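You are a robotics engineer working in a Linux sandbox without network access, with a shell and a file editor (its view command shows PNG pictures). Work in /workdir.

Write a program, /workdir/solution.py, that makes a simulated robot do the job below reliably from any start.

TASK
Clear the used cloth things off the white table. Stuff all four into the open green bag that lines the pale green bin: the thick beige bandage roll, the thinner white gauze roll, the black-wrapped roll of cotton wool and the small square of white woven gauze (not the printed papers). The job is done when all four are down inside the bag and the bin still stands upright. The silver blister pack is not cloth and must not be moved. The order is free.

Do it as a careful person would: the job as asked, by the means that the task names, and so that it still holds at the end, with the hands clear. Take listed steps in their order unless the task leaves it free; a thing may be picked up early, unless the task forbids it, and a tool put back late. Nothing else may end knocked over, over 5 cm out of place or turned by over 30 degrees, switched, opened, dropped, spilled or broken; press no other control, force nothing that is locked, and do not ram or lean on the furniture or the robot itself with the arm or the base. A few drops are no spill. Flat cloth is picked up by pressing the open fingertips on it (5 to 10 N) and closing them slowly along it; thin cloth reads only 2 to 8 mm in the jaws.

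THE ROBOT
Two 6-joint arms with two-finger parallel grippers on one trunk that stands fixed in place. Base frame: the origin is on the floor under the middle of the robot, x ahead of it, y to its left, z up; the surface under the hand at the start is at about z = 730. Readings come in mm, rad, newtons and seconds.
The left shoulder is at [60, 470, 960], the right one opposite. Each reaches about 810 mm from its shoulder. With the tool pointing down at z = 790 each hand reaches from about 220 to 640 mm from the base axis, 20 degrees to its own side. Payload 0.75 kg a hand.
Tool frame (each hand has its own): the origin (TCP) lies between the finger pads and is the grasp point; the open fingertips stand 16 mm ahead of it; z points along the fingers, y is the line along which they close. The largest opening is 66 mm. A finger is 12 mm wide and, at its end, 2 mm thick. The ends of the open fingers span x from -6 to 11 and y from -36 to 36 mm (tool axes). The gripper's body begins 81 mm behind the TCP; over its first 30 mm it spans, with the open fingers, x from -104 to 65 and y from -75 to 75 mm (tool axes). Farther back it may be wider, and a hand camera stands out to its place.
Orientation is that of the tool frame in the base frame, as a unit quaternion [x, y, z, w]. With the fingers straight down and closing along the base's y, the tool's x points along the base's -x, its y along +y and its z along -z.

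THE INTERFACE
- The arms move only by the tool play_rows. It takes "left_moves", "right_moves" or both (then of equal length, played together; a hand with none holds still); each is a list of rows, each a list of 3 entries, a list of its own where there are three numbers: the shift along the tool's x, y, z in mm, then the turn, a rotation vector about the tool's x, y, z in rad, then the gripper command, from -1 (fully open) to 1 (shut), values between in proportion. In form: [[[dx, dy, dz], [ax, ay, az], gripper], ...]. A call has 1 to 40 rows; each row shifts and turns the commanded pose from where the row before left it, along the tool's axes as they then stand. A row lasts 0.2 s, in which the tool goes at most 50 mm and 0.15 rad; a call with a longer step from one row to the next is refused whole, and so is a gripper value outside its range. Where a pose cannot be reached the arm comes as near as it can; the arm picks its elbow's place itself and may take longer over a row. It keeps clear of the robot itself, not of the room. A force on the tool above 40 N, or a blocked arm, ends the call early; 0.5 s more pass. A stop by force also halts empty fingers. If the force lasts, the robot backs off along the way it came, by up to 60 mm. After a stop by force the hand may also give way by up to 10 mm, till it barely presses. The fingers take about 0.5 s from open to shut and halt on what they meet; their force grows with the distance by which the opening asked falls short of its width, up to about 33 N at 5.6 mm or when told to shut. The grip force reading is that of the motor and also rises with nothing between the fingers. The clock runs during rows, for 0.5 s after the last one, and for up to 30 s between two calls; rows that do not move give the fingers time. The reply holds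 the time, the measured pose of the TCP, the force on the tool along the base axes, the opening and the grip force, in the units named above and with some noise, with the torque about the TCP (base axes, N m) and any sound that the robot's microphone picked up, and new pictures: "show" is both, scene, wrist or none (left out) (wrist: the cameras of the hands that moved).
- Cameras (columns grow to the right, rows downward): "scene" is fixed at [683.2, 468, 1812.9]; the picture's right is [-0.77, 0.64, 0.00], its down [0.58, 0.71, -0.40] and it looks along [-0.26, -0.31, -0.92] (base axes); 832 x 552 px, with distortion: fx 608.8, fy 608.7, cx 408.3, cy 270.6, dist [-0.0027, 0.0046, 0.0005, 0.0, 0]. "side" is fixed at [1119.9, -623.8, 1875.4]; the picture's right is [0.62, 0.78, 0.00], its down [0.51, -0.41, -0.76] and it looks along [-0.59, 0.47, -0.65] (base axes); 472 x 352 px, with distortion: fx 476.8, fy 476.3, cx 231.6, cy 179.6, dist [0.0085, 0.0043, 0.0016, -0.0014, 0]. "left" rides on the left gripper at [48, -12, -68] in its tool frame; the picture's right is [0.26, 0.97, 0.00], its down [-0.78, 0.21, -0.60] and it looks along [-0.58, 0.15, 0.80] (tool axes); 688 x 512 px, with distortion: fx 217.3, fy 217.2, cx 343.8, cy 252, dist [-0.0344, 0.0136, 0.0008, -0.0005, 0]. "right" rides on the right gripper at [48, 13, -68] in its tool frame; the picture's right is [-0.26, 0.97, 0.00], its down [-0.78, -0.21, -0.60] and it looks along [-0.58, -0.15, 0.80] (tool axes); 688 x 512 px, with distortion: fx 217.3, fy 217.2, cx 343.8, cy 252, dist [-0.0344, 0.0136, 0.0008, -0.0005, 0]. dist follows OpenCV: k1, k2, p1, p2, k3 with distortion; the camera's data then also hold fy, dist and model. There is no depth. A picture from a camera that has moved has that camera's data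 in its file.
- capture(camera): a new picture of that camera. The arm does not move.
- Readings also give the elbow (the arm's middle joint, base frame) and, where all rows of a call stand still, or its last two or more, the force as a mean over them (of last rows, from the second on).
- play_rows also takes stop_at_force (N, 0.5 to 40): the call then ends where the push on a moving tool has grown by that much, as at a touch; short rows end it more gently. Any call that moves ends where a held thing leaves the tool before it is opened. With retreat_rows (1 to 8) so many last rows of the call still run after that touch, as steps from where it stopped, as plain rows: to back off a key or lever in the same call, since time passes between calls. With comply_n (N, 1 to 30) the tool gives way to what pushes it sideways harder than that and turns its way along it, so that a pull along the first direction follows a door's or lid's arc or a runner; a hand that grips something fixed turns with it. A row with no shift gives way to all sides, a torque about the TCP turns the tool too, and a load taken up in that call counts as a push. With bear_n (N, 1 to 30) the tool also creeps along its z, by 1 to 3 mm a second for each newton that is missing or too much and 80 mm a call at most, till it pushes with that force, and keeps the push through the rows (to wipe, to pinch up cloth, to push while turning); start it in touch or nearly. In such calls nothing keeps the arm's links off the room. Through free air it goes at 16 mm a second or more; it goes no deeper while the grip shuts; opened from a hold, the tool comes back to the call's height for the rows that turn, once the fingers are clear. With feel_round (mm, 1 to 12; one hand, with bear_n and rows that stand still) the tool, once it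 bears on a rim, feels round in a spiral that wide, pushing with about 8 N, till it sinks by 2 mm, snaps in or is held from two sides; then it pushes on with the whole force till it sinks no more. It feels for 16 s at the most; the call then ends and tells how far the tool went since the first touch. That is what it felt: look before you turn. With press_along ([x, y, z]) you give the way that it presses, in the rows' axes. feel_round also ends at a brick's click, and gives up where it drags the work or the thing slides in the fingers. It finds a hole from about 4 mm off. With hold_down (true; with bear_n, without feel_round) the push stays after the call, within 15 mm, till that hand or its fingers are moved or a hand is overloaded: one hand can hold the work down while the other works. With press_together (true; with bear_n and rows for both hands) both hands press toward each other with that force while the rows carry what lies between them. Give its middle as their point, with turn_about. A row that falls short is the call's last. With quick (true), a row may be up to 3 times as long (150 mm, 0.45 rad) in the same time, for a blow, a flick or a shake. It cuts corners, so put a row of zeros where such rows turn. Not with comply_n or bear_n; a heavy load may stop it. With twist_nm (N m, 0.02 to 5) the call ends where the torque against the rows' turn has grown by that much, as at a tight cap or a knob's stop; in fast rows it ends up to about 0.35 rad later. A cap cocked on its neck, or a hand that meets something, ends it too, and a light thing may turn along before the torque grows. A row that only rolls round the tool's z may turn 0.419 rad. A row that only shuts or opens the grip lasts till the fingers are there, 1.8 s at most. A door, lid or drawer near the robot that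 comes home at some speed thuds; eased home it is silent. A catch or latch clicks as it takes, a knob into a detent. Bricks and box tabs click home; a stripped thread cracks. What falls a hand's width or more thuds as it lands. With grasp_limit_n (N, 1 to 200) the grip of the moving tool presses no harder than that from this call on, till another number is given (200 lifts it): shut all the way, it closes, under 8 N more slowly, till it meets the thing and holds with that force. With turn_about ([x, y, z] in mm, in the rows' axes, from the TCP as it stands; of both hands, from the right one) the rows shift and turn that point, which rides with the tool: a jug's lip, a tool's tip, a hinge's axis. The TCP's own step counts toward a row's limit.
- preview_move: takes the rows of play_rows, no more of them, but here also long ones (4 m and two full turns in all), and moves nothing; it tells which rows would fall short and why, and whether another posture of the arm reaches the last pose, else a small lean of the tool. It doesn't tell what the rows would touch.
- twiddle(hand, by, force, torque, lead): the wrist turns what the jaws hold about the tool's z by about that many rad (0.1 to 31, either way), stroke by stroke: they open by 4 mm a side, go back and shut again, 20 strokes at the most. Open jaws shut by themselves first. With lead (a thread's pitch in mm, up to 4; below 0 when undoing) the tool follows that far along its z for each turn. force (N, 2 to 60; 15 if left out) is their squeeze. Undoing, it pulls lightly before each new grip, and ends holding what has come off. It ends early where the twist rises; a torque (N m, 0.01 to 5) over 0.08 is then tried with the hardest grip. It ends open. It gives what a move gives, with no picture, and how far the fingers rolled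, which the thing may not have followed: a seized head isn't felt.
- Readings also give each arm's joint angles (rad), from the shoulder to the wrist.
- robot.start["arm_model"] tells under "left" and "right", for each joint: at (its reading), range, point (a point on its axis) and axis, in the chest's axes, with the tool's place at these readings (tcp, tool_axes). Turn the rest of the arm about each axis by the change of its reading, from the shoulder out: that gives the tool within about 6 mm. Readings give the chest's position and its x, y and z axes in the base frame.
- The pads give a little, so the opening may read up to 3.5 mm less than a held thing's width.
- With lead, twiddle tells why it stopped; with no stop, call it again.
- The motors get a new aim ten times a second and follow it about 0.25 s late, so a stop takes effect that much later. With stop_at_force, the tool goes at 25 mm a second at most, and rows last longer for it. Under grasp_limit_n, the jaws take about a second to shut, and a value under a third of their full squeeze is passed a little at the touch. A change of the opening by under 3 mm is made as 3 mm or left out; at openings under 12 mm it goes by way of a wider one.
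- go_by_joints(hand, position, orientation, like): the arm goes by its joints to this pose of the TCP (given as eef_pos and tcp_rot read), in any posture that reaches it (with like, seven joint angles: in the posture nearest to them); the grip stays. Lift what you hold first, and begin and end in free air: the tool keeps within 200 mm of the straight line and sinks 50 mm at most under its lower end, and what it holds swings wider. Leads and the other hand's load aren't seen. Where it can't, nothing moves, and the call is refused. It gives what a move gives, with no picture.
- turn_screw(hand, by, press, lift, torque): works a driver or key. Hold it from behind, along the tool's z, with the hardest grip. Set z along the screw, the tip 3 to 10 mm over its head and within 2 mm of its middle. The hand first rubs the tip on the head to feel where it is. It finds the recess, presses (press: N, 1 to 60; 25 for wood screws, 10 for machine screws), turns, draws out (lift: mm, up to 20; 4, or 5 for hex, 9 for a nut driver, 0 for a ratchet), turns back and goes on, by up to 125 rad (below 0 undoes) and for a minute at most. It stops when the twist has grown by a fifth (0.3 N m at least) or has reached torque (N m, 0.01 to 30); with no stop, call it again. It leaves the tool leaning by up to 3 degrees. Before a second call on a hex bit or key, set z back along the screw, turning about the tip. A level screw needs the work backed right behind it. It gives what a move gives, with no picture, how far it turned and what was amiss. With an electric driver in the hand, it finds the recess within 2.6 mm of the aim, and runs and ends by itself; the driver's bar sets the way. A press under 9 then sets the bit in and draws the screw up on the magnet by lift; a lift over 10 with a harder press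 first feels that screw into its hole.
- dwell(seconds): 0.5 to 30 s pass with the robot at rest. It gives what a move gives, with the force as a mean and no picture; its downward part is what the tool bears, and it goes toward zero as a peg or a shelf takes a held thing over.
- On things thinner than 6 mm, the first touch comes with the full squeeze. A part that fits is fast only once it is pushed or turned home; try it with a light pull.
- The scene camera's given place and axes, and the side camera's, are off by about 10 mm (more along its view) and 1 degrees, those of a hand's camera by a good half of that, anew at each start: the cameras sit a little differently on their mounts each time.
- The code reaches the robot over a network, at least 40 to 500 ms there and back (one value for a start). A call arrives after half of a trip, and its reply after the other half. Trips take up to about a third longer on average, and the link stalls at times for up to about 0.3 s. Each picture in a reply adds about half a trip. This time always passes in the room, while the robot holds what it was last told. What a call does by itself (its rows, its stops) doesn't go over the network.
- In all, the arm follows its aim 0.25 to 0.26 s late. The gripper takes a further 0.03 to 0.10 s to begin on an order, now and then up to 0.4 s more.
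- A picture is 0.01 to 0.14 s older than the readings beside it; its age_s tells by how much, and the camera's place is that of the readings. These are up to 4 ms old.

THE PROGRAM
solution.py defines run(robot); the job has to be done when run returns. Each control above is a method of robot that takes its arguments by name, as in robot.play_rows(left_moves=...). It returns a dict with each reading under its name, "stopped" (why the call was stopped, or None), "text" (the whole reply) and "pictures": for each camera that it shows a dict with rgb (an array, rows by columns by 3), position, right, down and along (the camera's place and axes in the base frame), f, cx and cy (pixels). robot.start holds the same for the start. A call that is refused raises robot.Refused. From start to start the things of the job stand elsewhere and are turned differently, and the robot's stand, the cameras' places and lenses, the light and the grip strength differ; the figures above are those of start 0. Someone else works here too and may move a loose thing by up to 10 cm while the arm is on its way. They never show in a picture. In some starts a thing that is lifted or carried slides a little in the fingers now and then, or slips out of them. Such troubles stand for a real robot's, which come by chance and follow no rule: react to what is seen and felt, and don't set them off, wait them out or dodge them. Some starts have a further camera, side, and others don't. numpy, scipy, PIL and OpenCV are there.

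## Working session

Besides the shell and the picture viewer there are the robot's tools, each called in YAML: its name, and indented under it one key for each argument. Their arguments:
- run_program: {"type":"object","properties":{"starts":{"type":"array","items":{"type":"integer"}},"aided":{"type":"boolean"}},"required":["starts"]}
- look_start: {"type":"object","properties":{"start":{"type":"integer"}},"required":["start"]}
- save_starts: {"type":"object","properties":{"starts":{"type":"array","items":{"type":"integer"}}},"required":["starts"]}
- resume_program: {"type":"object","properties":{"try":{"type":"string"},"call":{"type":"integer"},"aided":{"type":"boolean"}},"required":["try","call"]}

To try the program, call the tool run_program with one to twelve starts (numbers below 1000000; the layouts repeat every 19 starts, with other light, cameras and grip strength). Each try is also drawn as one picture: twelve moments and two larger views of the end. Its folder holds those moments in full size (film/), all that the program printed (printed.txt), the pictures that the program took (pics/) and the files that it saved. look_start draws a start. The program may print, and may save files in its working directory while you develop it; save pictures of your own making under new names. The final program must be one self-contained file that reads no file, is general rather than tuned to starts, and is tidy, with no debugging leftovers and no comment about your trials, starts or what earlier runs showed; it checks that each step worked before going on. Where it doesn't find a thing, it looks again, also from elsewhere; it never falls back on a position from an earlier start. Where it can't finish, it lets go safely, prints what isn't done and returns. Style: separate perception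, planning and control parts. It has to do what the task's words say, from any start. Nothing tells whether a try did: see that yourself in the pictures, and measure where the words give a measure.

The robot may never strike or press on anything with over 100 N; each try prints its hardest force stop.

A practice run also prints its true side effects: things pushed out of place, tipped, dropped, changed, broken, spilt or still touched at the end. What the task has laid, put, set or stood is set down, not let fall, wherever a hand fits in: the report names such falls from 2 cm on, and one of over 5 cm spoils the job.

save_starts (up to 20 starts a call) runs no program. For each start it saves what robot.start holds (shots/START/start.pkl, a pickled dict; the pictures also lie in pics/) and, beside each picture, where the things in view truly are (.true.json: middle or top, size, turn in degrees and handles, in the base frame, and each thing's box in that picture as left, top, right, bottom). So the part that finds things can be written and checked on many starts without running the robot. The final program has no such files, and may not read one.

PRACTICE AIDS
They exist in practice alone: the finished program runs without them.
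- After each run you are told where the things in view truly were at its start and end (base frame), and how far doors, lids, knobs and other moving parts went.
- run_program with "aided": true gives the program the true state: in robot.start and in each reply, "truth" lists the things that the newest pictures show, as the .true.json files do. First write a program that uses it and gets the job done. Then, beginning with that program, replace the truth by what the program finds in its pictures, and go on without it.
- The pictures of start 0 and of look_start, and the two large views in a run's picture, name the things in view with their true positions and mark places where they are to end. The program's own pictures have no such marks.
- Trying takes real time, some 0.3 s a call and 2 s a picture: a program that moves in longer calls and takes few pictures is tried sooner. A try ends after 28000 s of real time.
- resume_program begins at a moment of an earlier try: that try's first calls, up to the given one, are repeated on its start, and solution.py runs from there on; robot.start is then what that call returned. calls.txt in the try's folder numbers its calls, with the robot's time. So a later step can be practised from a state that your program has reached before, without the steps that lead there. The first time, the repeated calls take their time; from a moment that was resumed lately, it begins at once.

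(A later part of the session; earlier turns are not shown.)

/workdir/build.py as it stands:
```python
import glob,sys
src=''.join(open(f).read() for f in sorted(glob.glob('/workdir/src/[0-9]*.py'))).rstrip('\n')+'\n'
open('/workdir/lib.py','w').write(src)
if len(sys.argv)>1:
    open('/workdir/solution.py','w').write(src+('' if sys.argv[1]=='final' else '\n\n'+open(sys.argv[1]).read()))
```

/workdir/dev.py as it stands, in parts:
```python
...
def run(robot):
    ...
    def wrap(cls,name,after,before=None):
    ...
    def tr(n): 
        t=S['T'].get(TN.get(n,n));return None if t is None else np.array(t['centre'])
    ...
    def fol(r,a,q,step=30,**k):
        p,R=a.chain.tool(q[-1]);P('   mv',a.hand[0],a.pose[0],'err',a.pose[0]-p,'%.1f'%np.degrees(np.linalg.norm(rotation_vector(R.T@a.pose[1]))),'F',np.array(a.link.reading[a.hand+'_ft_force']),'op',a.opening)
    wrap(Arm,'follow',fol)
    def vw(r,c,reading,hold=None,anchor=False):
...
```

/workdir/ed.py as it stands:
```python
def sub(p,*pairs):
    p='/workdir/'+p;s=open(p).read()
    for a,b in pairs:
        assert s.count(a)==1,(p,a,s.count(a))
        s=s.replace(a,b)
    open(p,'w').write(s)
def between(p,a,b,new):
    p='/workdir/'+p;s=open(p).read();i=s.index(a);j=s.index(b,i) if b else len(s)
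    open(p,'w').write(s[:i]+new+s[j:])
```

run_program:
  starts: [2004,2005,2006,2007,2008,2009,2010,2011,2014,2015,2017,2018]

```text
start 2004: the program ran to its end; ended at 313 s after 123 calls; force stops 0; side effects: none; picture: runs/015_start2004/film.png
truly, at the start (base frame, mm): blister pack middle [514.0, -119.0, 732.0], turned 156.0 degrees; crepe bandage middle [509.0, 80.0, 750.0]; waste bin middle [425.0, 364.0, 861.0], turned -159.0 degrees; gauze bandage middle [370.0, 80.0, 745.0]; cotton wool roll middle [500.0, -29.0, 747.0]; gauze swab middle [370.0, -40.0, 731.0], its own corners [[350.0, -85.0, 731.0], [415.0, -60.0, 731.0], [390.0, 5.0, 731.0], [325.0, -20.0, 731.0]], 100% lying open; hand gel pump bottle pump middle [362.0, -525.0, 928.0], slid to -0.0 (shut 0.0, open 13.0); lid middle [360.0, -620.0, 940.0], turned 100.0 degrees; bin handle middle [281.0, 295.0, 891.0], turned to -0.0 degrees (shut 0.0, open 220.0); bin liner middle [423.0, 363.0, 875.0]; lid middle [455.0, -490.0, 859.0], turned 80.0 degrees; hand gel pump bottle middle [360.0, -515.0, 818.0], turned 100.0 degrees; water bottle middle [360.0, -620.0, 836.0], turned 100.0 degrees; medicine bottle middle [455.0, -490.0, 798.0], turned 80.0 degrees; rubber stamp middle [350.0, -425.0, 769.0], turned 80.0 degrees; tumbler middle [450.0, -600.0, 776.0], turned 0.0 degrees
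truly, at the end (base frame, mm): blister pack middle [514.0, -119.0, 732.0], turned 156.0 degrees; crepe bandage middle [459.0, 427.0, 773.0]; waste bin middle [425.0, 364.0, 861.0], turned -159.0 degrees; gauze bandage middle [454.0, 386.0, 750.0]; cotton wool roll middle [439.0, 336.0, 765.0]; gauze swab middle [427.0, 336.0, 739.0], its own corners [[439.0, 299.0, 739.0], [466.0, 345.0, 735.0], [424.0, 369.0, 736.0], [385.0, 332.0, 738.0]], 67% lying open; hand gel pump bottle pump middle [362.0, -525.0, 928.0], slid to -0.0 (shut 0.0, open 13.0); lid middle [360.0, -620.0, 940.0], turned 100.0 degrees; bin liner middle [427.0, 368.0, 875.0]; bin handle middle [281.0, 295.0, 891.0], turned to -0.0 degrees (shut 0.0, open 220.0); lid middle [455.0, -490.0, 859.0], turned 80.0 degrees; hand gel pump bottle middle [360.0, -515.0, 818.0], turned 100.0 degrees; water bottle middle [360.0, -620.0, 836.0], turned 100.0 degrees; medicine bottle middle [455.0, -490.0, 798.0], turned 80.0 degrees; rubber stamp middle [350.0, -425.0, 769.0], turned 80.0 degrees; tumbler middle [450.0, -600.0, 776.0], turned 0.0 degrees
truly, parts that move: hand gel pump bottle pump slides from 0 (shut) to 13 (open) mm: -0 at the start, -0 to -0 on the way, -0 at the end; bin handle turns from 0 (shut) to 220 (open) degrees: -0 at the start, -0 to -0 on the way, -0 at the end; Monday lid turns from 0 (shut) to 125 (open) degrees: -0 at the start, -0 to -0 on the way, -0 at the end; Tuesday lid turns from 0 (shut) to 125 (open) degrees: -0 at the start, -0 to -0 on the way, -0 at the end; tweezer arm turns from 0 (shut) to 2 (open) degrees: -0 at the start, -0 to -0 on the way, -0 at the end; Wednesday lid turns from 0 (shut) to 125 (open) degrees: -0 at the start, -0 to -0 on the way, -0 at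 the end; Thursday lid turns from 0 (shut) to 125 (open) degrees: -0 at the start, -0 to -0 on the way, -0 at the end; Friday lid turns from 0 (shut) to 125 (open) degrees: -0 at the start, -0 to -0 on the way, -0 at the end
All four things are in the bag, and the bin stands.

start 2005: the program ran to its end; ended at 296 s after 120 calls; force stops 0; side effects: none; picture: runs/015_start2005/film.png
truly, at the start (base frame, mm): blister pack middle [492.0, -164.0, 732.0], turned 138.0 degrees; crepe bandage middle [509.0, 80.0, 750.0]; waste bin middle [430.0, 284.0, 861.0], turned -36.0 degrees; gauze bandage middle [370.0, 80.0, 745.0]; cotton wool roll middle [500.0, -29.0, 747.0]; gauze swab middle [370.0, -40.0, 731.0], its own corners [[350.0, -85.0, 731.0], [415.0, -60.0, 731.0], [390.0, 5.0, 731.0], [325.0, -20.0, 731.0]], 100% lying open; hand gel pump bottle pump middle [362.0, -525.0, 928.0], slid to -0.0 (shut 0.0, open 13.0); lid middle [360.0, -620.0, 940.0], turned 100.0 degrees; lid middle [455.0, -490.0, 859.0], turned 80.0 degrees; bin liner middle [432.0, 283.0, 875.0]; hand gel pump bottle middle [360.0, -515.0, 818.0], turned 100.0 degrees; water bottle middle [360.0, -620.0, 836.0], turned 100.0 degrees; bin handle middle [565.0, 199.0, 891.0], turned to -0.0 degrees (shut 0.0, open 220.0); medicine bottle middle [455.0, -490.0, 798.0], turned 80.0 degrees; rubber stamp middle [350.0, -425.0, 769.0], turned 80.0 degrees; tumbler middle [450.0, -600.0, 776.0], turned 0.0 degrees
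truly, at the end (base frame, mm): blister pack middle [492.0, -164.0, 732.0], turned 138.0 degrees; crepe bandage middle [388.0, 270.0, 772.0]; waste bin middle [430.0, 284.0, 861.0], turned -36.0 degrees; gauze bandage middle [458.0, 254.0, 750.0]; cotton wool roll middle [445.0, 303.0, 753.0]; gauze swab middle [429.0, 296.0, 738.0], its own corners [[452.0, 328.0, 736.0], [403.0, 326.0, 745.0], [408.0, 266.0, 741.0], [458.0, 270.0, 747.0]], 64% lying open; hand gel pump bottle pump middle [362.0, -525.0, 928.0], slid to -0.0 (shut 0.0, open 13.0); lid middle [360.0, -620.0, 940.0], turned 100.0 degrees; lid middle [455.0, -490.0, 859.0], turned 80.0 degrees; hand gel pump bottle middle [360.0, -515.0, 818.0], turned 100.0 degrees; bin liner middle [436.0, 284.0, 875.0]; water bottle middle [360.0, -620.0, 836.0], turned 100.0 degrees; medicine bottle middle [455.0, -490.0, 798.0], turned 80.0 degrees; rubber stamp middle [350.0, -425.0, 769.0], turned 80.0 degrees; tumbler middle [450.0, -600.0, 776.0], turned 0.0 degrees
truly, parts that move: hand gel pump bottle pump slides from 0 (shut) to 13 (open) mm: -0 at the start, -0 to -0 on the way, -0 at the end; bin handle turns from 0 (shut) to 220 (open) degrees: -0 at the start, -0 to -0 on the way, -0 at the end; Monday lid turns from 0 (shut) to 125 (open) degrees: -0 at the start, -0 to -0 on the way, -0 at the end; tweezer arm turns from 0 (shut) to 2 (open) degrees: -0 at the start, -0 to -0 on the way, -0 at the end; Tuesday lid turns from 0 (shut) to 125 (open) degrees: -0 at the start, -0 to -0 on the way, -0 at the end; Wednesday lid turns from 0 (shut) to 125 (open) degrees: -0 at the start, -0 to -0 on the way, -0 at the end; Thursday lid turns from 0 (shut) to 125 (open) degrees: -0 at the start, -0 to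 -0 on the way, -0 at the end; Friday lid turns from 0 (shut) to 125 (open) degrees: -0 at the start, -0 to -0 on the way, -0 at the end
All four things are in the bag, and the bin stands.

start 2006: the program ran to its end; ended at 381 s after 137 calls; force stops 0; side effects: none; picture: runs/015_start2006/film.png
truly, at the start (base frame, mm): blister pack middle [440.0, -34.0, 732.0], turned 13.0 degrees; crepe bandage middle [509.0, 130.0, 750.0]; waste bin middle [442.0, 338.0, 861.0], turned -92.0 degrees; gauze bandage middle [370.0, 130.0, 745.0]; cotton wool roll middle [500.0, 21.0, 747.0]; gauze swab middle [370.0, 10.0, 731.0], its own corners [[350.0, -35.0, 731.0], [415.0, -10.0, 732.0], [390.0, 55.0, 731.0], [325.0, 30.0, 731.0]], 100% lying open; hand gel pump bottle pump middle [362.0, -475.0, 928.0], slid to -0.0 (shut 0.0, open 13.0); lid middle [360.0, -570.0, 940.0], turned 100.0 degrees; bin liner middle [442.0, 336.0, 875.0]; lid middle [455.0, -440.0, 859.0], turned 80.0 degrees; bin handle middle [447.0, 179.0, 891.0], turned to -0.0 degrees (shut 0.0, open 220.0); water bottle middle [360.0, -570.0, 836.0], turned 100.0 degrees; hand gel pump bottle middle [360.0, -465.0, 818.0], turned 100.0 degrees; medicine bottle middle [455.0, -440.0, 798.0], turned 80.0 degrees; rubber stamp middle [350.0, -375.0, 769.0], turned 80.0 degrees; tumbler middle [450.0, -550.0, 776.0], turned 0.0 degrees
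truly, at the end (base frame, mm): blister pack middle [440.0, -34.0, 732.0], turned 13.0 degrees; crepe bandage middle [463.0, 313.0, 772.0]; waste bin middle [442.0, 338.0, 861.0], turned -92.0 degrees; gauze bandage middle [403.0, 375.0, 749.0]; cotton wool roll middle [446.0, 341.0, 753.0]; gauze swab middle [413.0, 321.0, 738.0], its own corners [[419.0, 358.0, 735.0], [378.0, 331.0, 750.0], [409.0, 288.0, 747.0], [452.0, 311.0, 741.0]], 64% lying open; hand gel pump bottle pump middle [362.0, -475.0, 928.0], slid to -0.0 (shut 0.0, open 13.0); lid middle [360.0, -570.0, 940.0], turned 100.0 degrees; lid middle [455.0, -440.0, 859.0], turned 80.0 degrees; bin liner middle [434.0, 337.0, 876.0]; hand gel pump bottle middle [360.0, -465.0, 818.0], turned 100.0 degrees; water bottle middle [360.0, -570.0, 836.0], turned 100.0 degrees; medicine bottle middle [455.0, -440.0, 798.0], turned 80.0 degrees; rubber stamp middle [350.0, -375.0, 769.0], turned 80.0 degrees; tumbler middle [450.0, -550.0, 776.0], turned 0.0 degrees; bin handle middle [447.0, 179.0, 891.0], turned to -0.0 degrees (shut 0.0, open 220.0)
truly, parts that move: hand gel pump bottle pump slides from 0 (shut) to 13 (open) mm: -0 at the start, -0 to -0 on the way, -0 at the end; bin handle turns from 0 (shut) to 220 (open) degrees: -0 at the start, -0 to -0 on the way, -0 at the end; Monday lid turns from 0 (shut) to 125 (open) degrees: -0 at the start, -0 to -0 on the way, -0 at the end; Tuesday lid turns from 0 (shut) to 125 (open) degrees: -0 at the start, -0 to -0 on the way, -0 at the end; tweezer arm turns from 0 (shut) to 2 (open) degrees: -0 at the start, -0 to -0 on the way, -0 at the end; Wednesday lid turns from 0 (shut) to 125 (open) degrees: -0 at the start, -0 to -0 on the way, -0 at the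 end; Thursday lid turns from 0 (shut) to 125 (open) degrees: -0 at the start, -0 to -0 on the way, -0 at the end; Friday lid turns from 0 (shut) to 125 (open) degrees: -0 at the start, -0 to -0 on the way, -0 at the end
All four things are in the bag, and the bin stands.

start 2007: the program ran to its end; ended at 341 s after 132 calls; force stops 0; side effects: none; picture: runs/015_start2007/film.png
truly, at the start (base frame, mm): blister pack middle [450.0, -98.0, 732.0], turned -162.0 degrees; crepe bandage middle [509.0, 80.0, 750.0]; waste bin middle [432.0, 369.0, 861.0], turned 52.0 degrees; gauze bandage middle [370.0, 80.0, 745.0]; cotton wool roll middle [500.0, -29.0, 747.0]; gauze swab middle [370.0, -40.0, 731.0], its own corners [[350.0, -85.0, 731.0], [415.0, -60.0, 731.0], [390.0, 5.0, 731.0], [325.0, -20.0, 731.0]], 100% lying open; hand gel pump bottle pump middle [362.0, -525.0, 928.0], slid to -0.0 (shut 0.0, open 13.0); lid middle [360.0, -620.0, 940.0], turned 100.0 degrees; lid middle [455.0, -490.0, 859.0], turned 80.0 degrees; hand gel pump bottle middle [360.0, -515.0, 818.0], turned 100.0 degrees; bin liner middle [433.0, 371.0, 875.0]; water bottle middle [360.0, -620.0, 836.0], turned 100.0 degrees; medicine bottle middle [455.0, -490.0, 798.0], turned 80.0 degrees; rubber stamp middle [350.0, -425.0, 769.0], turned 80.0 degrees; tumbler middle [450.0, -600.0, 776.0], turned 0.0 degrees
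truly, at the end (base frame, mm): blister pack middle [450.0, -98.0, 732.0], turned -162.0 degrees; crepe bandage middle [448.0, 373.0, 755.0]; waste bin middle [432.0, 369.0, 861.0], turned 52.0 degrees; gauze bandage middle [390.0, 382.0, 752.0]; cotton wool roll middle [480.0, 383.0, 788.0]; gauze swab middle [375.0, 368.0, 738.0], its own corners [[396.0, 339.0, 747.0], [411.0, 385.0, 739.0], [354.0, 395.0, 736.0], [339.0, 352.0, 744.0]], 62% lying open; hand gel pump bottle pump middle [362.0, -525.0, 928.0], slid to -0.0 (shut 0.0, open 13.0); lid middle [360.0, -620.0, 940.0], turned 100.0 degrees; bin liner middle [425.0, 371.0, 876.0]; lid middle [455.0, -490.0, 859.0], turned 80.0 degrees; bin handle middle [521.0, 501.0, 891.0], turned to -0.0 degrees (shut 0.0, open 220.0); hand gel pump bottle middle [360.0, -515.0, 818.0], turned 100.0 degrees; water bottle middle [360.0, -620.0, 836.0], turned 100.0 degrees; medicine bottle middle [455.0, -490.0, 798.0], turned 80.0 degrees; rubber stamp middle [350.0, -425.0, 769.0], turned 80.0 degrees; tumbler middle [450.0, -600.0, 776.0], turned 0.0 degrees
truly, parts that move: hand gel pump bottle pump slides from 0 (shut) to 13 (open) mm: -0 at the start, -0 to -0 on the way, -0 at the end; bin handle turns from 0 (shut) to 220 (open) degrees: -0 at the start, -0 to -0 on the way, -0 at the end; Monday lid turns from 0 (shut) to 125 (open) degrees: -0 at the start, -0 to -0 on the way, -0 at the end; Tuesday lid turns from 0 (shut) to 125 (open) degrees: -0 at the start, -0 to -0 on the way, -0 at the end; tweezer arm turns from 0 (shut) to 2 (open) degrees: -0 at the start, -0 to -0 on the way, -0 at the end; Wednesday lid turns from 0 (shut) to 125 (open) degrees: -0 at the start, -0 to -0 on the way, -0 at the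 end; Thursday lid turns from 0 (shut) to 125 (open) degrees: -0 at the start, -0 to -0 on the way, -0 at the end; Friday lid turns from 0 (shut) to 125 (open) degrees: -0 at the start, -0 to -0 on the way, -0 at the end
All four things are in the bag, and the bin stands.

start 2008: the program ran to its end; ended at 490 s after 192 calls; force stops 0; side effects: none; picture: runs/015_start2008/film.png
truly, at the start (base frame, mm): blister pack middle [421.0, -130.0, 732.0], turned 2.0 degrees; crepe bandage middle [509.0, 80.0, 750.0]; waste bin middle [392.0, 350.0, 861.0], turned -87.0 degrees; gauze bandage middle [370.0, 80.0, 745.0]; cotton wool roll middle [500.0, -29.0, 747.0]; gauze swab middle [370.0, -40.0, 731.0], its own corners [[350.0, -85.0, 731.0], [415.0, -60.0, 731.0], [390.0, 5.0, 731.0], [325.0, -20.0, 731.0]], 100% lying open; hand gel pump bottle pump middle [362.0, -525.0, 928.0], slid to -0.0 (shut 0.0, open 13.0); lid middle [360.0, -620.0, 940.0], turned 100.0 degrees; bin liner middle [392.0, 348.0, 875.0]; bin handle middle [411.0, 192.0, 891.0], turned to -0.0 degrees (shut 0.0, open 220.0); lid middle [455.0, -490.0, 859.0], turned 80.0 degrees; hand gel pump bottle middle [360.0, -515.0, 818.0], turned 100.0 degrees; water bottle middle [360.0, -620.0, 836.0], turned 100.0 degrees; medicine bottle middle [455.0, -490.0, 798.0], turned 80.0 degrees; rubber stamp middle [350.0, -425.0, 769.0], turned 80.0 degrees; tumbler middle [450.0, -600.0, 776.0], turned 0.0 degrees
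truly, at the end (base frame, mm): blister pack middle [421.0, -130.0, 732.0], turned 2.0 degrees; crepe bandage middle [394.0, 294.0, 759.0]; waste bin middle [392.0, 350.0, 861.0], turned -87.0 degrees; gauze bandage middle [422.0, 342.0, 749.0]; cotton wool roll middle [378.0, 355.0, 762.0]; gauze swab middle [396.0, 310.0, 739.0], its own corners [[391.0, 332.0, 745.0], [363.0, 324.0, 737.0], [387.0, 288.0, 736.0], [424.0, 305.0, 756.0]], 37% lying open; hand gel pump bottle pump middle [362.0, -525.0, 928.0], slid to -0.0 (shut 0.0, open 13.0); lid middle [360.0, -620.0, 940.0], turned 100.0 degrees; lid middle [455.0, -490.0, 859.0], turned 80.0 degrees; bin liner middle [399.0, 346.0, 875.0]; hand gel pump bottle middle [360.0, -515.0, 818.0], turned 100.0 degrees; water bottle middle [360.0, -620.0, 836.0], turned 100.0 degrees; medicine bottle middle [455.0, -490.0, 798.0], turned 80.0 degrees; rubber stamp middle [350.0, -425.0, 769.0], turned 80.0 degrees; bin handle middle [411.0, 192.0, 891.0], turned to -0.0 degrees (shut 0.0, open 220.0); tumbler middle [450.0, -600.0, 776.0], turned 0.0 degrees
truly, parts that move: hand gel pump bottle pump slides from 0 (shut) to 13 (open) mm: -0 at the start, -0 to -0 on the way, -0 at the end; bin handle turns from 0 (shut) to 220 (open) degrees: -0 at the start, -0 to -0 on the way, -0 at the end; Monday lid turns from 0 (shut) to 125 (open) degrees: -0 at the start, -0 to -0 on the way, -0 at the end; Tuesday lid turns from 0 (shut) to 125 (open) degrees: -0 at the start, -0 to -0 on the way, -0 at the end; tweezer arm turns from 0 (shut) to 2 (open) degrees: -0 at the start, -0 to -0 on the way, -0 at the end; Wednesday lid turns from 0 (shut) to 125 (open) degrees: -0 at the start, -0 to -0 on the way, -0 at the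 end; Thursday lid turns from 0 (shut) to 125 (open) degrees: -0 at the start, -0 to -0 on the way, -0 at the end; Friday lid turns from 0 (shut) to 125 (open) degrees: -0 at the start, -0 to -0 on the way, -0 at the end
Setback: the fingers missed the gauze square.
All four things are in the bag, and the bin stands.

start 2009: the program ran to its end; ended at 289 s after 120 calls; force stops 0; side effects: none; picture: runs/015_start2009/film.png
truly, at the start (base frame, mm): blister pack middle [511.0, -129.0, 732.0], turned 142.0 degrees; crepe bandage middle [509.0, 80.0, 750.0]; waste bin middle [431.0, 273.0, 861.0], turned -27.0 degrees; gauze bandage middle [370.0, 80.0, 745.0]; cotton wool roll middle [500.0, -29.0, 747.0]; gauze swab middle [370.0, -40.0, 731.0], its own corners [[350.0, -85.0, 731.0], [415.0, -60.0, 731.0], [390.0, 5.0, 731.0], [325.0, -20.0, 731.0]], 100% lying open; hand gel pump bottle pump middle [362.0, -525.0, 928.0], slid to -0.0 (shut 0.0, open 13.0); lid middle [360.0, -620.0, 940.0], turned 100.0 degrees; lid middle [455.0, -490.0, 859.0], turned 80.0 degrees; bin liner middle [433.0, 272.0, 875.0]; hand gel pump bottle middle [360.0, -515.0, 818.0], turned 100.0 degrees; water bottle middle [360.0, -620.0, 836.0], turned 100.0 degrees; medicine bottle middle [455.0, -490.0, 798.0], turned 80.0 degrees; rubber stamp middle [350.0, -425.0, 769.0], turned 80.0 degrees; bin handle middle [578.0, 212.0, 891.0], turned to -0.0 degrees (shut 0.0, open 220.0); tumbler middle [450.0, -600.0, 776.0], turned 0.0 degrees
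truly, at the end (base frame, mm): blister pack middle [511.0, -129.0, 732.0], turned 142.0 degrees; crepe bandage middle [419.0, 245.0, 756.0]; waste bin middle [431.0, 273.0, 861.0], turned -27.0 degrees; gauze bandage middle [462.0, 252.0, 750.0]; cotton wool roll middle [447.0, 317.0, 753.0]; gauze swab middle [442.0, 264.0, 736.0], its own corners [[459.0, 231.0, 735.0], [474.0, 295.0, 736.0], [415.0, 288.0, 738.0], [408.0, 245.0, 735.0]], 69% lying open; hand gel pump bottle pump middle [362.0, -525.0, 928.0], slid to -0.0 (shut 0.0, open 13.0); lid middle [360.0, -620.0, 940.0], turned 100.0 degrees; lid middle [455.0, -490.0, 859.0], turned 80.0 degrees; hand gel pump bottle middle [360.0, -515.0, 818.0], turned 100.0 degrees; bin liner middle [432.0, 278.0, 875.0]; water bottle middle [360.0, -620.0, 836.0], turned 100.0 degrees; medicine bottle middle [455.0, -490.0, 798.0], turned 80.0 degrees; rubber stamp middle [350.0, -425.0, 769.0], turned 80.0 degrees; tumbler middle [450.0, -600.0, 776.0], turned 0.0 degrees
truly, parts that move: hand gel pump bottle pump slides from 0 (shut) to 13 (open) mm: -0 at the start, -0 to -0 on the way, -0 at the end; bin handle turns from 0 (shut) to 220 (open) degrees: -0 at the start, -0 to -0 on the way, -0 at the end; Monday lid turns from 0 (shut) to 125 (open) degrees: -0 at the start, -0 to -0 on the way, -0 at the end; Tuesday lid turns from 0 (shut) to 125 (open) degrees: -0 at the start, -0 to -0 on the way, -0 at the end; tweezer arm turns from 0 (shut) to 2 (open) degrees: -0 at the start, -0 to -0 on the way, -0 at the end; Wednesday lid turns from 0 (shut) to 125 (open) degrees: -0 at the start, -0 to -0 on the way, -0 at the end; Thursday lid turns from 0 (shut) to 125 (open) degrees: -0 at the start, -0 to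 -0 on the way, -0 at the end; Friday lid turns from 0 (shut) to 125 (open) degrees: -0 at the start, -0 to -0 on the way, -0 at the end
All four things are in the bag, and the bin stands.

start 2010: the program ran to its end; ended at 307 s after 122 calls; force stops 0; side effects: none; picture: runs/015_start2010/film.png
truly, at the start (base frame, mm): blister pack middle [508.0, -224.0, 732.0], turned 177.0 degrees; crepe bandage middle [509.0, 80.0, 750.0]; waste bin middle [416.0, 379.0, 861.0], turned 28.0 degrees; gauze bandage middle [370.0, 80.0, 745.0]; cotton wool roll middle [500.0, -29.0, 747.0]; gauze swab middle [370.0, -40.0, 731.0], its own corners [[350.0, -85.0, 731.0], [415.0, -60.0, 731.0], [390.0, 5.0, 731.0], [325.0, -20.0, 731.0]], 100% lying open; hand gel pump bottle pump middle [362.0, -525.0, 928.0], slid to -0.0 (shut 0.0, open 13.0); lid middle [360.0, -620.0, 940.0], turned 100.0 degrees; bin liner middle [418.0, 380.0, 875.0]; lid middle [455.0, -490.0, 859.0], turned 80.0 degrees; hand gel pump bottle middle [360.0, -515.0, 818.0], turned 100.0 degrees; water bottle middle [360.0, -620.0, 836.0], turned 100.0 degrees; medicine bottle middle [455.0, -490.0, 798.0], turned 80.0 degrees; rubber stamp middle [350.0, -425.0, 769.0], turned 80.0 degrees; bin handle middle [551.0, 463.0, 891.0], turned to -0.0 degrees (shut 0.0, open 220.0); tumbler middle [450.0, -600.0, 776.0], turned 0.0 degrees
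truly, at the end (base frame, mm): blister pack middle [508.0, -224.0, 732.0], turned 177.0 degrees; crepe bandage middle [451.0, 328.0, 767.0]; waste bin middle [420.0, 370.0, 861.0], turned 28.0 degrees; gauze bandage middle [402.0, 300.0, 752.0]; cotton wool roll middle [443.0, 377.0, 756.0]; gauze swab middle [404.0, 284.0, 740.0], its own corners [[432.0, 274.0, 747.0], [433.0, 305.0, 749.0], [389.0, 311.0, 739.0], [380.0, 271.0, 756.0]], 51% lying open; hand gel pump bottle pump middle [362.0, -525.0, 928.0], slid to -0.0 (shut 0.0, open 13.0); lid middle [360.0, -620.0, 940.0], turned 100.0 degrees; bin liner middle [420.0, 357.0, 877.0]; lid middle [455.0, -490.0, 859.0], turned 80.0 degrees; hand gel pump bottle middle [360.0, -515.0, 818.0], turned 100.0 degrees; bin handle middle [554.0, 455.0, 891.0], turned to -0.0 degrees (shut 0.0, open 220.0); water bottle middle [360.0, -620.0, 836.0], turned 100.0 degrees; medicine bottle middle [455.0, -490.0, 798.0], turned 80.0 degrees; rubber stamp middle [350.0, -425.0, 769.0], turned 80.0 degrees; tumbler middle [450.0, -600.0, 776.0], turned 0.0 degrees
truly, parts that move: hand gel pump bottle pump slides from 0 (shut) to 13 (open) mm: -0 at the start, -0 to -0 on the way, -0 at the end; bin handle turns from 0 (shut) to 220 (open) degrees: -0 at the start, -0 to -0 on the way, -0 at the end; Monday lid turns from 0 (shut) to 125 (open) degrees: -0 at the start, -0 to -0 on the way, -0 at the end; Tuesday lid turns from 0 (shut) to 125 (open) degrees: -0 at the start, -0 to -0 on the way, -0 at the end; tweezer arm turns from 0 (shut) to 2 (open) degrees: -0 at the start, -0 to -0 on the way, -0 at the end; Wednesday lid turns from 0 (shut) to 125 (open) degrees: -0 at the start, -0 to -0 on the way, -0 at the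 end; Thursday lid turns from 0 (shut) to 125 (open) degrees: -0 at the start, -0 to -0 on the way, -0 at the end
All four things are in the bag, and the bin stands.

start 2011: the program ran to its end; ended at 280 s after 120 calls; force stops 0; side effects: none; picture: runs/015_start2011/film.png
truly, at the start (base frame, mm): blister pack middle [633.0, -121.0, 732.0], turned 87.0 degrees; crepe bandage middle [559.0, 80.0, 750.0]; waste bin middle [507.0, 333.0, 861.0], turned 153.0 degrees; gauze bandage middle [420.0, 80.0, 745.0]; cotton wool roll middle [550.0, -29.0, 747.0]; gauze swab middle [420.0, -40.0, 731.0], its own corners [[400.0, -85.0, 731.0], [465.0, -60.0, 731.0], [440.0, 5.0, 731.0], [375.0, -20.0, 731.0]], 100% lying open; hand gel pump bottle pump middle [412.0, -525.0, 928.0], slid to -0.0 (shut 0.0, open 13.0); lid middle [410.0, -620.0, 940.0], turned 100.0 degrees; bin handle middle [361.0, 396.0, 891.0], turned to -0.0 degrees (shut 0.0, open 220.0); lid middle [505.0, -490.0, 859.0], turned 80.0 degrees; hand gel pump bottle middle [410.0, -515.0, 818.0], turned 100.0 degrees; bin liner middle [505.0, 334.0, 875.0]; water bottle middle [410.0, -620.0, 836.0], turned 100.0 degrees; rubber stamp middle [400.0, -425.0, 769.0], turned 80.0 degrees; medicine bottle middle [505.0, -490.0, 798.0], turned 80.0 degrees
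truly, at the end (base frame, mm): blister pack middle [633.0, -121.0, 732.0], turned 87.0 degrees; crepe bandage middle [493.0, 374.0, 754.0]; waste bin middle [507.0, 333.0, 861.0], turned 153.0 degrees; gauze bandage middle [456.0, 320.0, 749.0]; cotton wool roll middle [508.0, 291.0, 753.0]; gauze swab middle [494.0, 308.0, 739.0], its own corners [[527.0, 328.0, 736.0], [483.0, 337.0, 761.0], [471.0, 276.0, 739.0], [519.0, 279.0, 736.0]], 60% lying open; hand gel pump bottle pump middle [412.0, -525.0, 928.0], slid to -0.0 (shut 0.0, open 13.0); lid middle [410.0, -620.0, 940.0], turned 100.0 degrees; bin handle middle [361.0, 396.0, 891.0], turned to -0.0 degrees (shut 0.0, open 220.0); lid middle [505.0, -490.0, 859.0], turned 80.0 degrees; bin liner middle [499.0, 333.0, 875.0]; hand gel pump bottle middle [410.0, -515.0, 818.0], turned 100.0 degrees; water bottle middle [410.0, -620.0, 836.0], turned 100.0 degrees; rubber stamp middle [400.0, -425.0, 769.0], turned 80.0 degrees; medicine bottle middle [505.0, -490.0, 798.0], turned 80.0 degrees
truly, parts that move: hand gel pump bottle pump slides from 0 (shut) to 13 (open) mm: -0 at the start, -0 to -0 on the way, -0 at the end; bin handle turns from 0 (shut) to 220 (open) degrees: -0 at the start, -0 to -0 on the way, -0 at the end; Monday lid turns from 0 (shut) to 125 (open) degrees: -0 at the start, -0 to -0 on the way, -0 at the end; Tuesday lid turns from 0 (shut) to 125 (open) degrees: -0 at the start, -0 to -0 on the way, -0 at the end; tweezer arm turns from 0 (shut) to 2 (open) degrees: -0 at the start, -0 to -0 on the way, -0 at the end; Wednesday lid turns from 0 (shut) to 125 (open) degrees: -0 at the start, -0 to -0 on the way, -0 at the end; Thursday lid turns from 0 (shut) to 125 (open) degrees: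 -0 at the start, -0 to -0 on the way, -0 at the end; Friday lid turns from 0 (shut) to 125 (open) degrees: -0 at the start, -0 to -0 on the way, -0 at the end
All four things are in the bag, and the bin stands.

start 2014: the program ran to its end; ended at 308 s after 123 calls; force stops 0; side effects: none; picture: runs/015_start2014/film.png
truly, at the start (base frame, mm): blister pack middle [523.0, -186.0, 732.0], turned -150.0 degrees; crepe bandage middle [459.0, 30.0, 750.0]; waste bin middle [407.0, 331.0, 861.0], turned -47.0 degrees; gauze bandage middle [320.0, 30.0, 745.0]; cotton wool roll middle [450.0, -79.0, 747.0]; gauze swab middle [320.0, -90.0, 731.0], its own corners [[300.0, -135.0, 731.0], [365.0, -110.0, 731.0], [340.0, -45.0, 731.0], [275.0, -70.0, 731.0]], 100% lying open; hand gel pump bottle pump middle [312.0, -575.0, 928.0], slid to -0.0 (shut 0.0, open 13.0); lid middle [310.0, -670.0, 940.0], turned 100.0 degrees; lid middle [405.0, -540.0, 859.0], turned 80.0 degrees; bin liner middle [409.0, 329.0, 875.0]; bin handle middle [523.0, 222.0, 891.0], turned to -0.0 degrees (shut 0.0, open 220.0); hand gel pump bottle middle [310.0, -565.0, 818.0], turned 100.0 degrees; medicine bottle middle [405.0, -540.0, 798.0], turned 80.0 degrees; water bottle middle [310.0, -670.0, 836.0], turned 100.0 degrees; rubber stamp middle [300.0, -475.0, 769.0], turned 80.0 degrees; inspection card middle [405.0, -435.0, 730.0], its own corners [[352.0, -478.0, 730.0], [462.0, -472.0, 730.0], [458.0, -392.0, 730.0], [348.0, -398.0, 730.0]], 100% lying open
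truly, at the end (base frame, mm): blister pack middle [523.0, -186.0, 732.0], turned -150.0 degrees; crepe bandage middle [394.0, 314.0, 757.0]; waste bin middle [407.0, 331.0, 861.0], turned -47.0 degrees; gauze bandage middle [455.0, 343.0, 749.0]; cotton wool roll middle [437.0, 335.0, 789.0]; gauze swab middle [427.0, 381.0, 747.0], its own corners [[467.0, 394.0, 750.0], [412.0, 416.0, 740.0], [394.0, 362.0, 736.0], [438.0, 348.0, 766.0]], 66% lying open; hand gel pump bottle pump middle [312.0, -575.0, 928.0], slid to -0.0 (shut 0.0, open 13.0); lid middle [310.0, -670.0, 940.0], turned 100.0 degrees; lid middle [405.0, -540.0, 859.0], turned 80.0 degrees; bin liner middle [415.0, 330.0, 875.0]; hand gel pump bottle middle [310.0, -565.0, 818.0], turned 100.0 degrees; medicine bottle middle [405.0, -540.0, 798.0], turned 80.0 degrees; water bottle middle [310.0, -670.0, 836.0], turned 100.0 degrees; rubber stamp middle [300.0, -475.0, 769.0], turned 80.0 degrees; bin handle middle [523.0, 222.0, 891.0], turned to -0.0 degrees (shut 0.0, open 220.0); inspection card middle [405.0, -435.0, 730.0], its own corners [[352.0, -478.0, 730.0], [462.0, -472.0, 730.0], [458.0, -392.0, 730.0], [348.0, -398.0, 730.0]], 100% lying open
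truly, parts that move: hand gel pump bottle pump slides from 0 (shut) to 13 (open) mm: -0 at the start, -0 to -0 on the way, -0 at the end; bin handle turns from 0 (shut) to 220 (open) degrees: -0 at the start, -0 to -0 on the way, -0 at the end; Monday lid turns from 0 (shut) to 125 (open) degrees: -0 at the start, -0 to -0 on the way, -0 at the end; Tuesday lid turns from 0 (shut) to 125 (open) degrees: -0 at the start, -0 to -0 on the way, -0 at the end; tweezer arm turns from 0 (shut) to 2 (open) degrees: -0 at the start, -0 to -0 on the way, -0 at the end; Wednesday lid turns from 0 (shut) to 125 (open) degrees: -0 at the start, -0 to -0 on the way, -0 at the end; Thursday lid turns from 0 (shut) to 125 (open) degrees: -0 at the start, -0 to -0 on the way, -0 at the end; Friday lid turns from 0 (shut) to 125 (open) degrees: -0 at the start, -0 to -0 on the way, -0 at the end
All four things are in the bag, and the bin stands.

start 2015: the program ran to its end; ended at 299 s after 121 calls; force stops 0; side effects: none; picture: runs/015_start2015/film.png
truly, at the start (base frame, mm): blister pack middle [441.0, -115.0, 732.0], turned 85.0 degrees; crepe bandage middle [509.0, 80.0, 750.0]; waste bin middle [445.0, 374.0, 861.0], turned -104.0 degrees; gauze bandage middle [370.0, 80.0, 745.0]; cotton wool roll middle [500.0, -29.0, 747.0]; gauze swab middle [370.0, -40.0, 731.0], its own corners [[350.0, -85.0, 731.0], [415.0, -60.0, 731.0], [390.0, 5.0, 731.0], [325.0, -20.0, 731.0]], 100% lying open; hand gel pump bottle pump middle [362.0, -525.0, 928.0], slid to -0.0 (shut 0.0, open 13.0); lid middle [360.0, -620.0, 940.0], turned 100.0 degrees; bin handle middle [417.0, 217.0, 891.0], turned to -0.0 degrees (shut 0.0, open 220.0); bin liner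 middle [444.0, 372.0, 875.0]; lid middle [455.0, -490.0, 859.0], turned 80.0 degrees; hand gel pump bottle middle [360.0, -515.0, 818.0], turned 100.0 degrees; water bottle middle [360.0, -620.0, 836.0], turned 100.0 degrees; medicine bottle middle [455.0, -490.0, 798.0], turned 80.0 degrees; rubber stamp middle [350.0, -425.0, 769.0], turned 80.0 degrees; tumbler middle [450.0, -600.0, 776.0], turned 0.0 degrees
truly, at the end (base frame, mm): blister pack middle [441.0, -115.0, 732.0], turned 85.0 degrees; crepe bandage middle [440.0, 416.0, 758.0]; waste bin middle [445.0, 374.0, 861.0], turned -104.0 degrees; gauze bandage middle [489.0, 354.0, 750.0]; cotton wool roll middle [488.0, 380.0, 779.0]; gauze swab middle [425.0, 356.0, 739.0], its own corners [[460.0, 339.0, 735.0], [447.0, 389.0, 737.0], [394.0, 369.0, 735.0], [398.0, 329.0, 744.0]], 60% lying open; hand gel pump bottle pump middle [362.0, -525.0, 928.0], slid to -0.0 (shut 0.0, open 13.0); lid middle [360.0, -620.0, 940.0], turned 100.0 degrees; lid middle [455.0, -490.0, 859.0], turned 80.0 degrees; bin liner middle [444.0, 370.0, 874.0]; hand gel pump bottle middle [360.0, -515.0, 818.0], turned 100.0 degrees; water bottle middle [360.0, -620.0, 836.0], turned 100.0 degrees; bin handle middle [417.0, 217.0, 891.0], turned to -0.0 degrees (shut 0.0, open 220.0); medicine bottle middle [455.0, -490.0, 798.0], turned 80.0 degrees; rubber stamp middle [350.0, -425.0, 769.0], turned 80.0 degrees; tumbler middle [450.0, -600.0, 776.0], turned 0.0 degrees
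truly, parts that move: hand gel pump bottle pump slides from 0 (shut) to 13 (open) mm: -0 at the start, -0 to -0 on the way, -0 at the end; bin handle turns from 0 (shut) to 220 (open) degrees: -0 at the start, -0 to -0 on the way, -0 at the end; Monday lid turns from 0 (shut) to 125 (open) degrees: -0 at the start, -0 to -0 on the way, -0 at the end; Tuesday lid turns from 0 (shut) to 125 (open) degrees: -0 at the start, -0 to -0 on the way, -0 at the end; tweezer arm turns from 0 (shut) to 2 (open) degrees: -0 at the start, -0 to -0 on the way, -0 at the end; Wednesday lid turns from 0 (shut) to 125 (open) degrees: -0 at the start, -0 to -0 on the way, -0 at the end; Thursday lid turns from 0 (shut) to 125 (open) degrees: -0 at the start, -0 to -0 on the way, -0 at the end
All four things are in the bag, and the bin stands.

start 2017: the program ran to its end; ended at 342 s after 146 calls; force stops 0; side effects: none; picture: runs/015_start2017/film.png
truly, at the start (base frame, mm): blister pack middle [465.0, -138.0, 732.0], turned 2.0 degrees; crepe bandage middle [459.0, 30.0, 750.0]; waste bin middle [414.0, 229.0, 861.0], turned 69.0 degrees; gauze bandage middle [320.0, 30.0, 745.0]; cotton wool roll middle [450.0, -79.0, 747.0]; gauze swab middle [320.0, -90.0, 731.0], its own corners [[300.0, -135.0, 731.0], [365.0, -110.0, 731.0], [340.0, -45.0, 731.0], [275.0, -70.0, 731.0]], 100% lying open; hand gel pump bottle pump middle [312.0, -575.0, 928.0], slid to -0.0 (shut 0.0, open 13.0); lid middle [310.0, -670.0, 940.0], turned 100.0 degrees; lid middle [405.0, -540.0, 859.0], turned 80.0 degrees; bin liner middle [415.0, 231.0, 875.0]; hand gel pump bottle middle [310.0, -565.0, 818.0], turned 100.0 degrees; medicine bottle middle [405.0,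 -540.0, 798.0], turned 80.0 degrees; water bottle middle [310.0, -670.0, 836.0], turned 100.0 degrees; rubber stamp middle [300.0, -475.0, 769.0], turned 80.0 degrees; bin handle middle [461.0, 381.0, 891.0], turned to -0.0 degrees (shut 0.0, open 220.0); inspection card middle [405.0, -435.0, 730.0], its own corners [[352.0, -478.0, 730.0], [462.0, -472.0, 730.0], [458.0, -392.0, 730.0], [348.0, -398.0, 730.0]], 100% lying open
truly, at the end (base frame, mm): blister pack middle [465.0, -138.0, 732.0], turned 2.0 degrees; crepe bandage middle [443.0, 220.0, 756.0]; waste bin middle [414.0, 229.0, 861.0], turned 69.0 degrees; gauze bandage middle [371.0, 238.0, 749.0]; cotton wool roll middle [391.0, 284.0, 757.0]; gauze swab middle [404.0, 214.0, 740.0], its own corners [[372.0, 229.0, 735.0], [391.0, 175.0, 744.0], [433.0, 214.0, 735.0], [421.0, 248.0, 743.0]], 57% lying open; hand gel pump bottle pump middle [312.0, -575.0, 928.0], slid to -0.0 (shut 0.0, open 13.0); lid middle [310.0, -670.0, 940.0], turned 100.0 degrees; bin handle middle [461.0, 381.0, 891.0], turned to -0.0 degrees (shut 0.0, open 220.0); lid middle [405.0, -540.0, 859.0], turned 80.0 degrees; hand gel pump bottle middle [310.0, -565.0, 818.0], turned 100.0 degrees; bin liner middle [413.0, 228.0, 874.0]; water bottle middle [310.0, -670.0, 836.0], turned 100.0 degrees; medicine bottle middle [405.0, -540.0, 798.0], turned 80.0 degrees; rubber stamp middle [300.0, -475.0, 769.0], turned 80.0 degrees
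truly, parts that move: hand gel pump bottle pump slides from 0 (shut) to 13 (open) mm: -0 at the start, -0 to -0 on the way, -0 at the end; bin handle turns from 0 (shut) to 220 (open) degrees: -0 at the start, -0 to -0 on the way, -0 at the end; Monday lid turns from 0 (shut) to 125 (open) degrees: -0 at the start, -0 to -0 on the way, -0 at the end; Tuesday lid turns from 0 (shut) to 125 (open) degrees: -0 at the start, -0 to -0 on the way, -0 at the end; tweezer arm turns from 0 (shut) to 2 (open) degrees: -0 at the start, -0 to -0 on the way, -0 at the end; Wednesday lid turns from 0 (shut) to 125 (open) degrees: -0 at the start, -0 to -0 on the way, -0 at the end; Thursday lid turns from 0 (shut) to 125 (open) degrees: -0 at the start, -0 to -0 on the way, -0 at the end; Friday lid turns from 0 (shut) to 125 (open) degrees: -0 at the start, -0 to -0 on the way, -0 at the end
All four things are in the bag, and the bin stands.

start 2018: the program ran to its end; ended at 306 s after 121 calls; force stops 0; side effects: none; picture: runs/015_start2018/film.png
truly, at the start (base frame, mm): blister pack middle [623.0, -149.0, 732.0], turned 179.0 degrees; crepe bandage middle [509.0, 80.0, 750.0]; waste bin middle [470.0, 323.0, 861.0], turned 4.0 degrees; gauze bandage middle [370.0, 80.0, 745.0]; cotton wool roll middle [500.0, -29.0, 747.0]; gauze swab middle [370.0, -40.0, 731.0], its own corners [[350.0, -85.0, 731.0], [415.0, -60.0, 731.0], [390.0, 5.0, 731.0], [325.0, -20.0, 731.0]], 100% lying open; hand gel pump bottle pump middle [362.0, -525.0, 928.0], slid to -0.0 (shut 0.0, open 13.0); lid middle [360.0, -620.0, 940.0], turned 100.0 degrees; lid middle [455.0, -490.0, 859.0], turned 80.0 degrees; hand gel pump bottle middle [360.0, -515.0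, 818.0], turned 100.0 degrees; bin liner middle [472.0, 323.0, 875.0]; water bottle middle [360.0, -620.0, 836.0], turned 100.0 degrees; medicine bottle middle [455.0, -490.0, 798.0], turned 80.0 degrees; rubber stamp middle [350.0, -425.0, 769.0], turned 80.0 degrees; tumbler middle [450.0, -600.0, 776.0], turned 0.0 degrees
truly, at the end (base frame, mm): blister pack middle [623.0, -149.0, 732.0], turned 179.0 degrees; crepe bandage middle [507.0, 352.0, 757.0]; waste bin middle [470.0, 323.0, 861.0], turned 4.0 degrees; gauze bandage middle [443.0, 289.0, 750.0]; cotton wool roll middle [462.0, 329.0, 786.0]; gauze swab middle [487.0, 307.0, 738.0], its own corners [[468.0, 273.0, 737.0], [529.0, 292.0, 737.0], [495.0, 341.0, 735.0], [449.0, 321.0, 736.0]], 71% lying open; hand gel pump bottle pump middle [362.0, -525.0, 928.0], slid to -0.0 (shut 0.0, open 13.0); lid middle [360.0, -620.0, 940.0], turned 100.0 degrees; lid middle [455.0, -490.0, 859.0], turned 80.0 degrees; hand gel pump bottle middle [360.0, -515.0, 818.0], turned 100.0 degrees; bin liner middle [469.0, 319.0, 875.0]; water bottle middle [360.0, -620.0, 836.0], turned 100.0 degrees; medicine bottle middle [455.0, -490.0, 798.0], turned 80.0 degrees; rubber stamp middle [350.0, -425.0, 769.0], turned 80.0 degrees; tumbler middle [450.0, -600.0, 776.0], turned 0.0 degrees
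truly, parts that move: hand gel pump bottle pump slides from 0 (shut) to 13 (open) mm: -0 at the start, -0 to -0 on the way, -0 at the end; bin handle turns from 0 (shut) to 220 (open) degrees: -0 at the start, -0 to -0 on the way, -0 at the end; Monday lid turns from 0 (shut) to 125 (open) degrees: -0 at the start, -0 to -0 on the way, -0 at the end; Tuesday lid turns from 0 (shut) to 125 (open) degrees: -0 at the start, -0 to -0 on the way, -0 at the end; tweezer arm turns from 0 (shut) to 2 (open) degrees: -0 at the start, -0 to -0 on the way, -0 at the end; Wednesday lid turns from 0 (shut) to 125 (open) degrees: -0 at the start, -0 to -0 on the way, -0 at the end; Thursday lid turns from 0 (shut) to 125 (open) degrees: -0 at the start, -0 to -0 on the way, -0 at the end; Friday lid turns from 0 (shut) to 125 (open) degrees: -0 at the start, -0 to -0 on the way, -0 at the end
All four things are in the bag, and the bin stands.
```

View /workdir/runs/015_start2010/film.png

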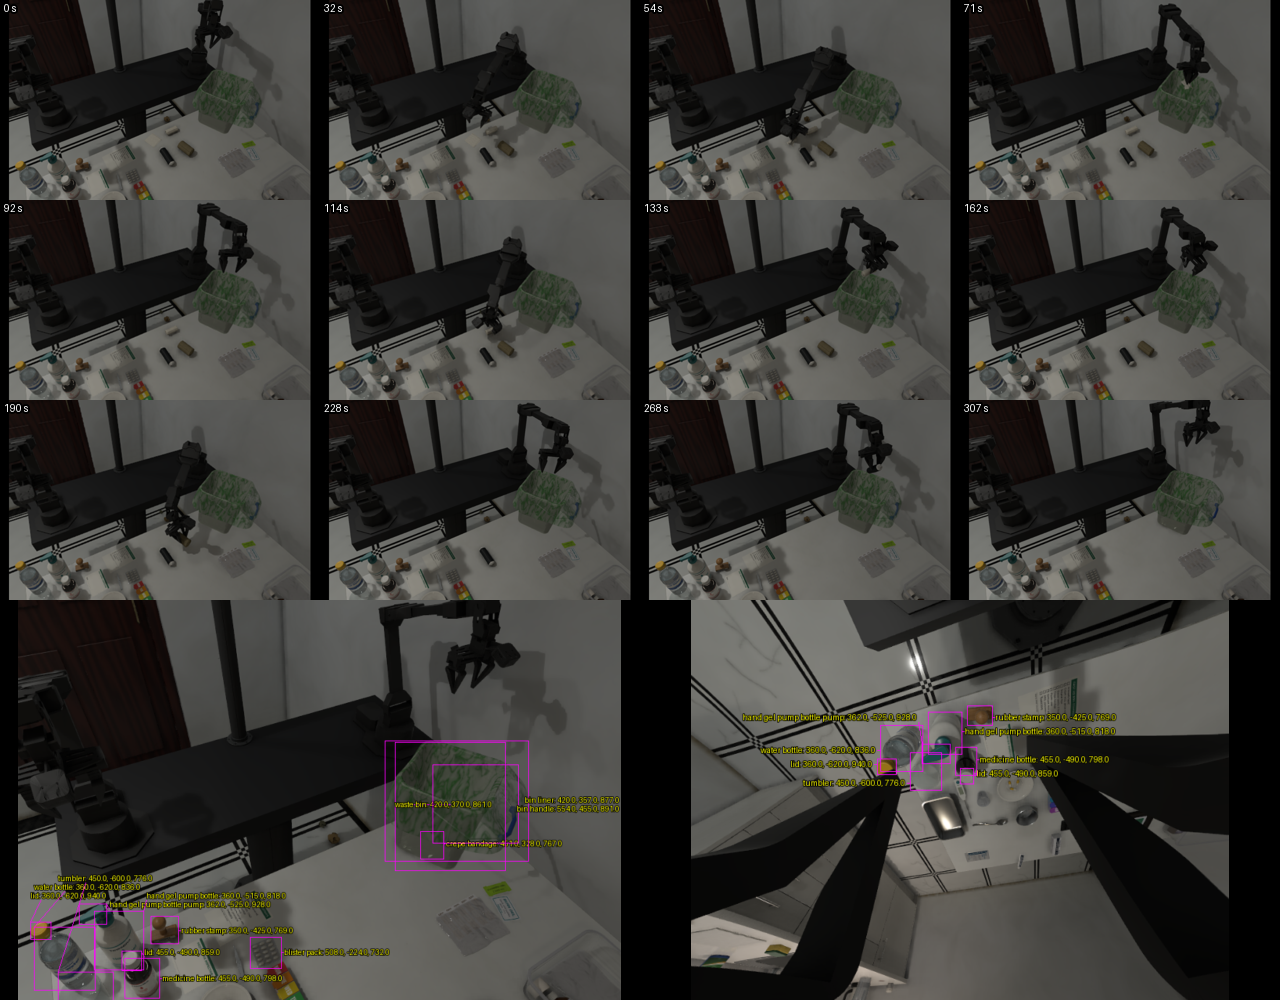

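View /workdir/runs/015_start2008/film.png

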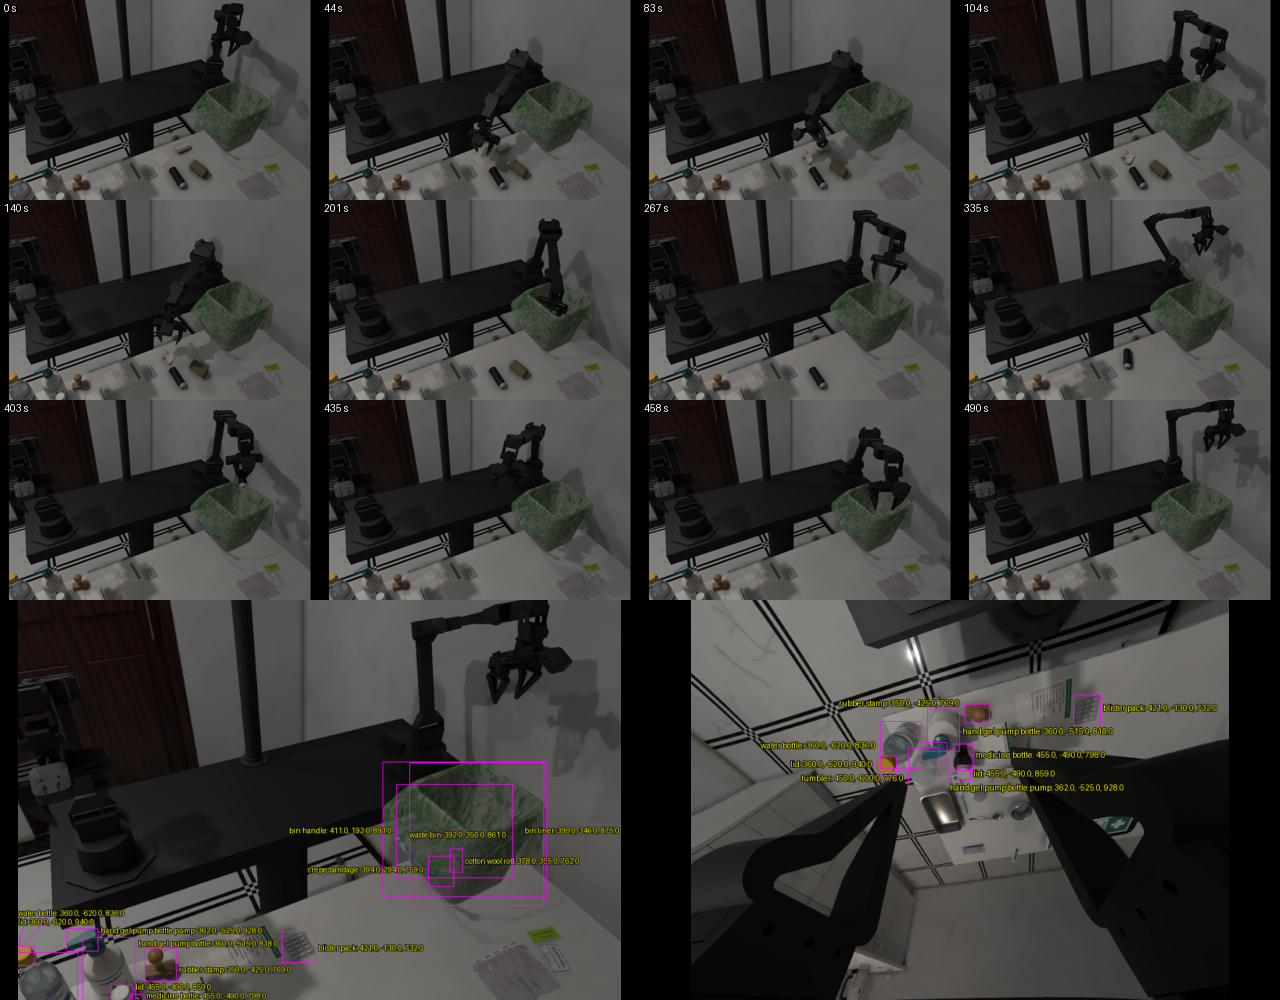

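```bash
cd /workdir; python3 - <<'E'
from ed import *
sub('dev.py',("'op',a.opening)\n    wrap(Arm,'follow',fol)","'op',a.opening,tr('waste bin') if S['T'] else '')\n    wrap(Arm,'follow',fol)"))
E
python3 build.py dev.py; python3 -c "import solution"
```

```text
(no output)
```

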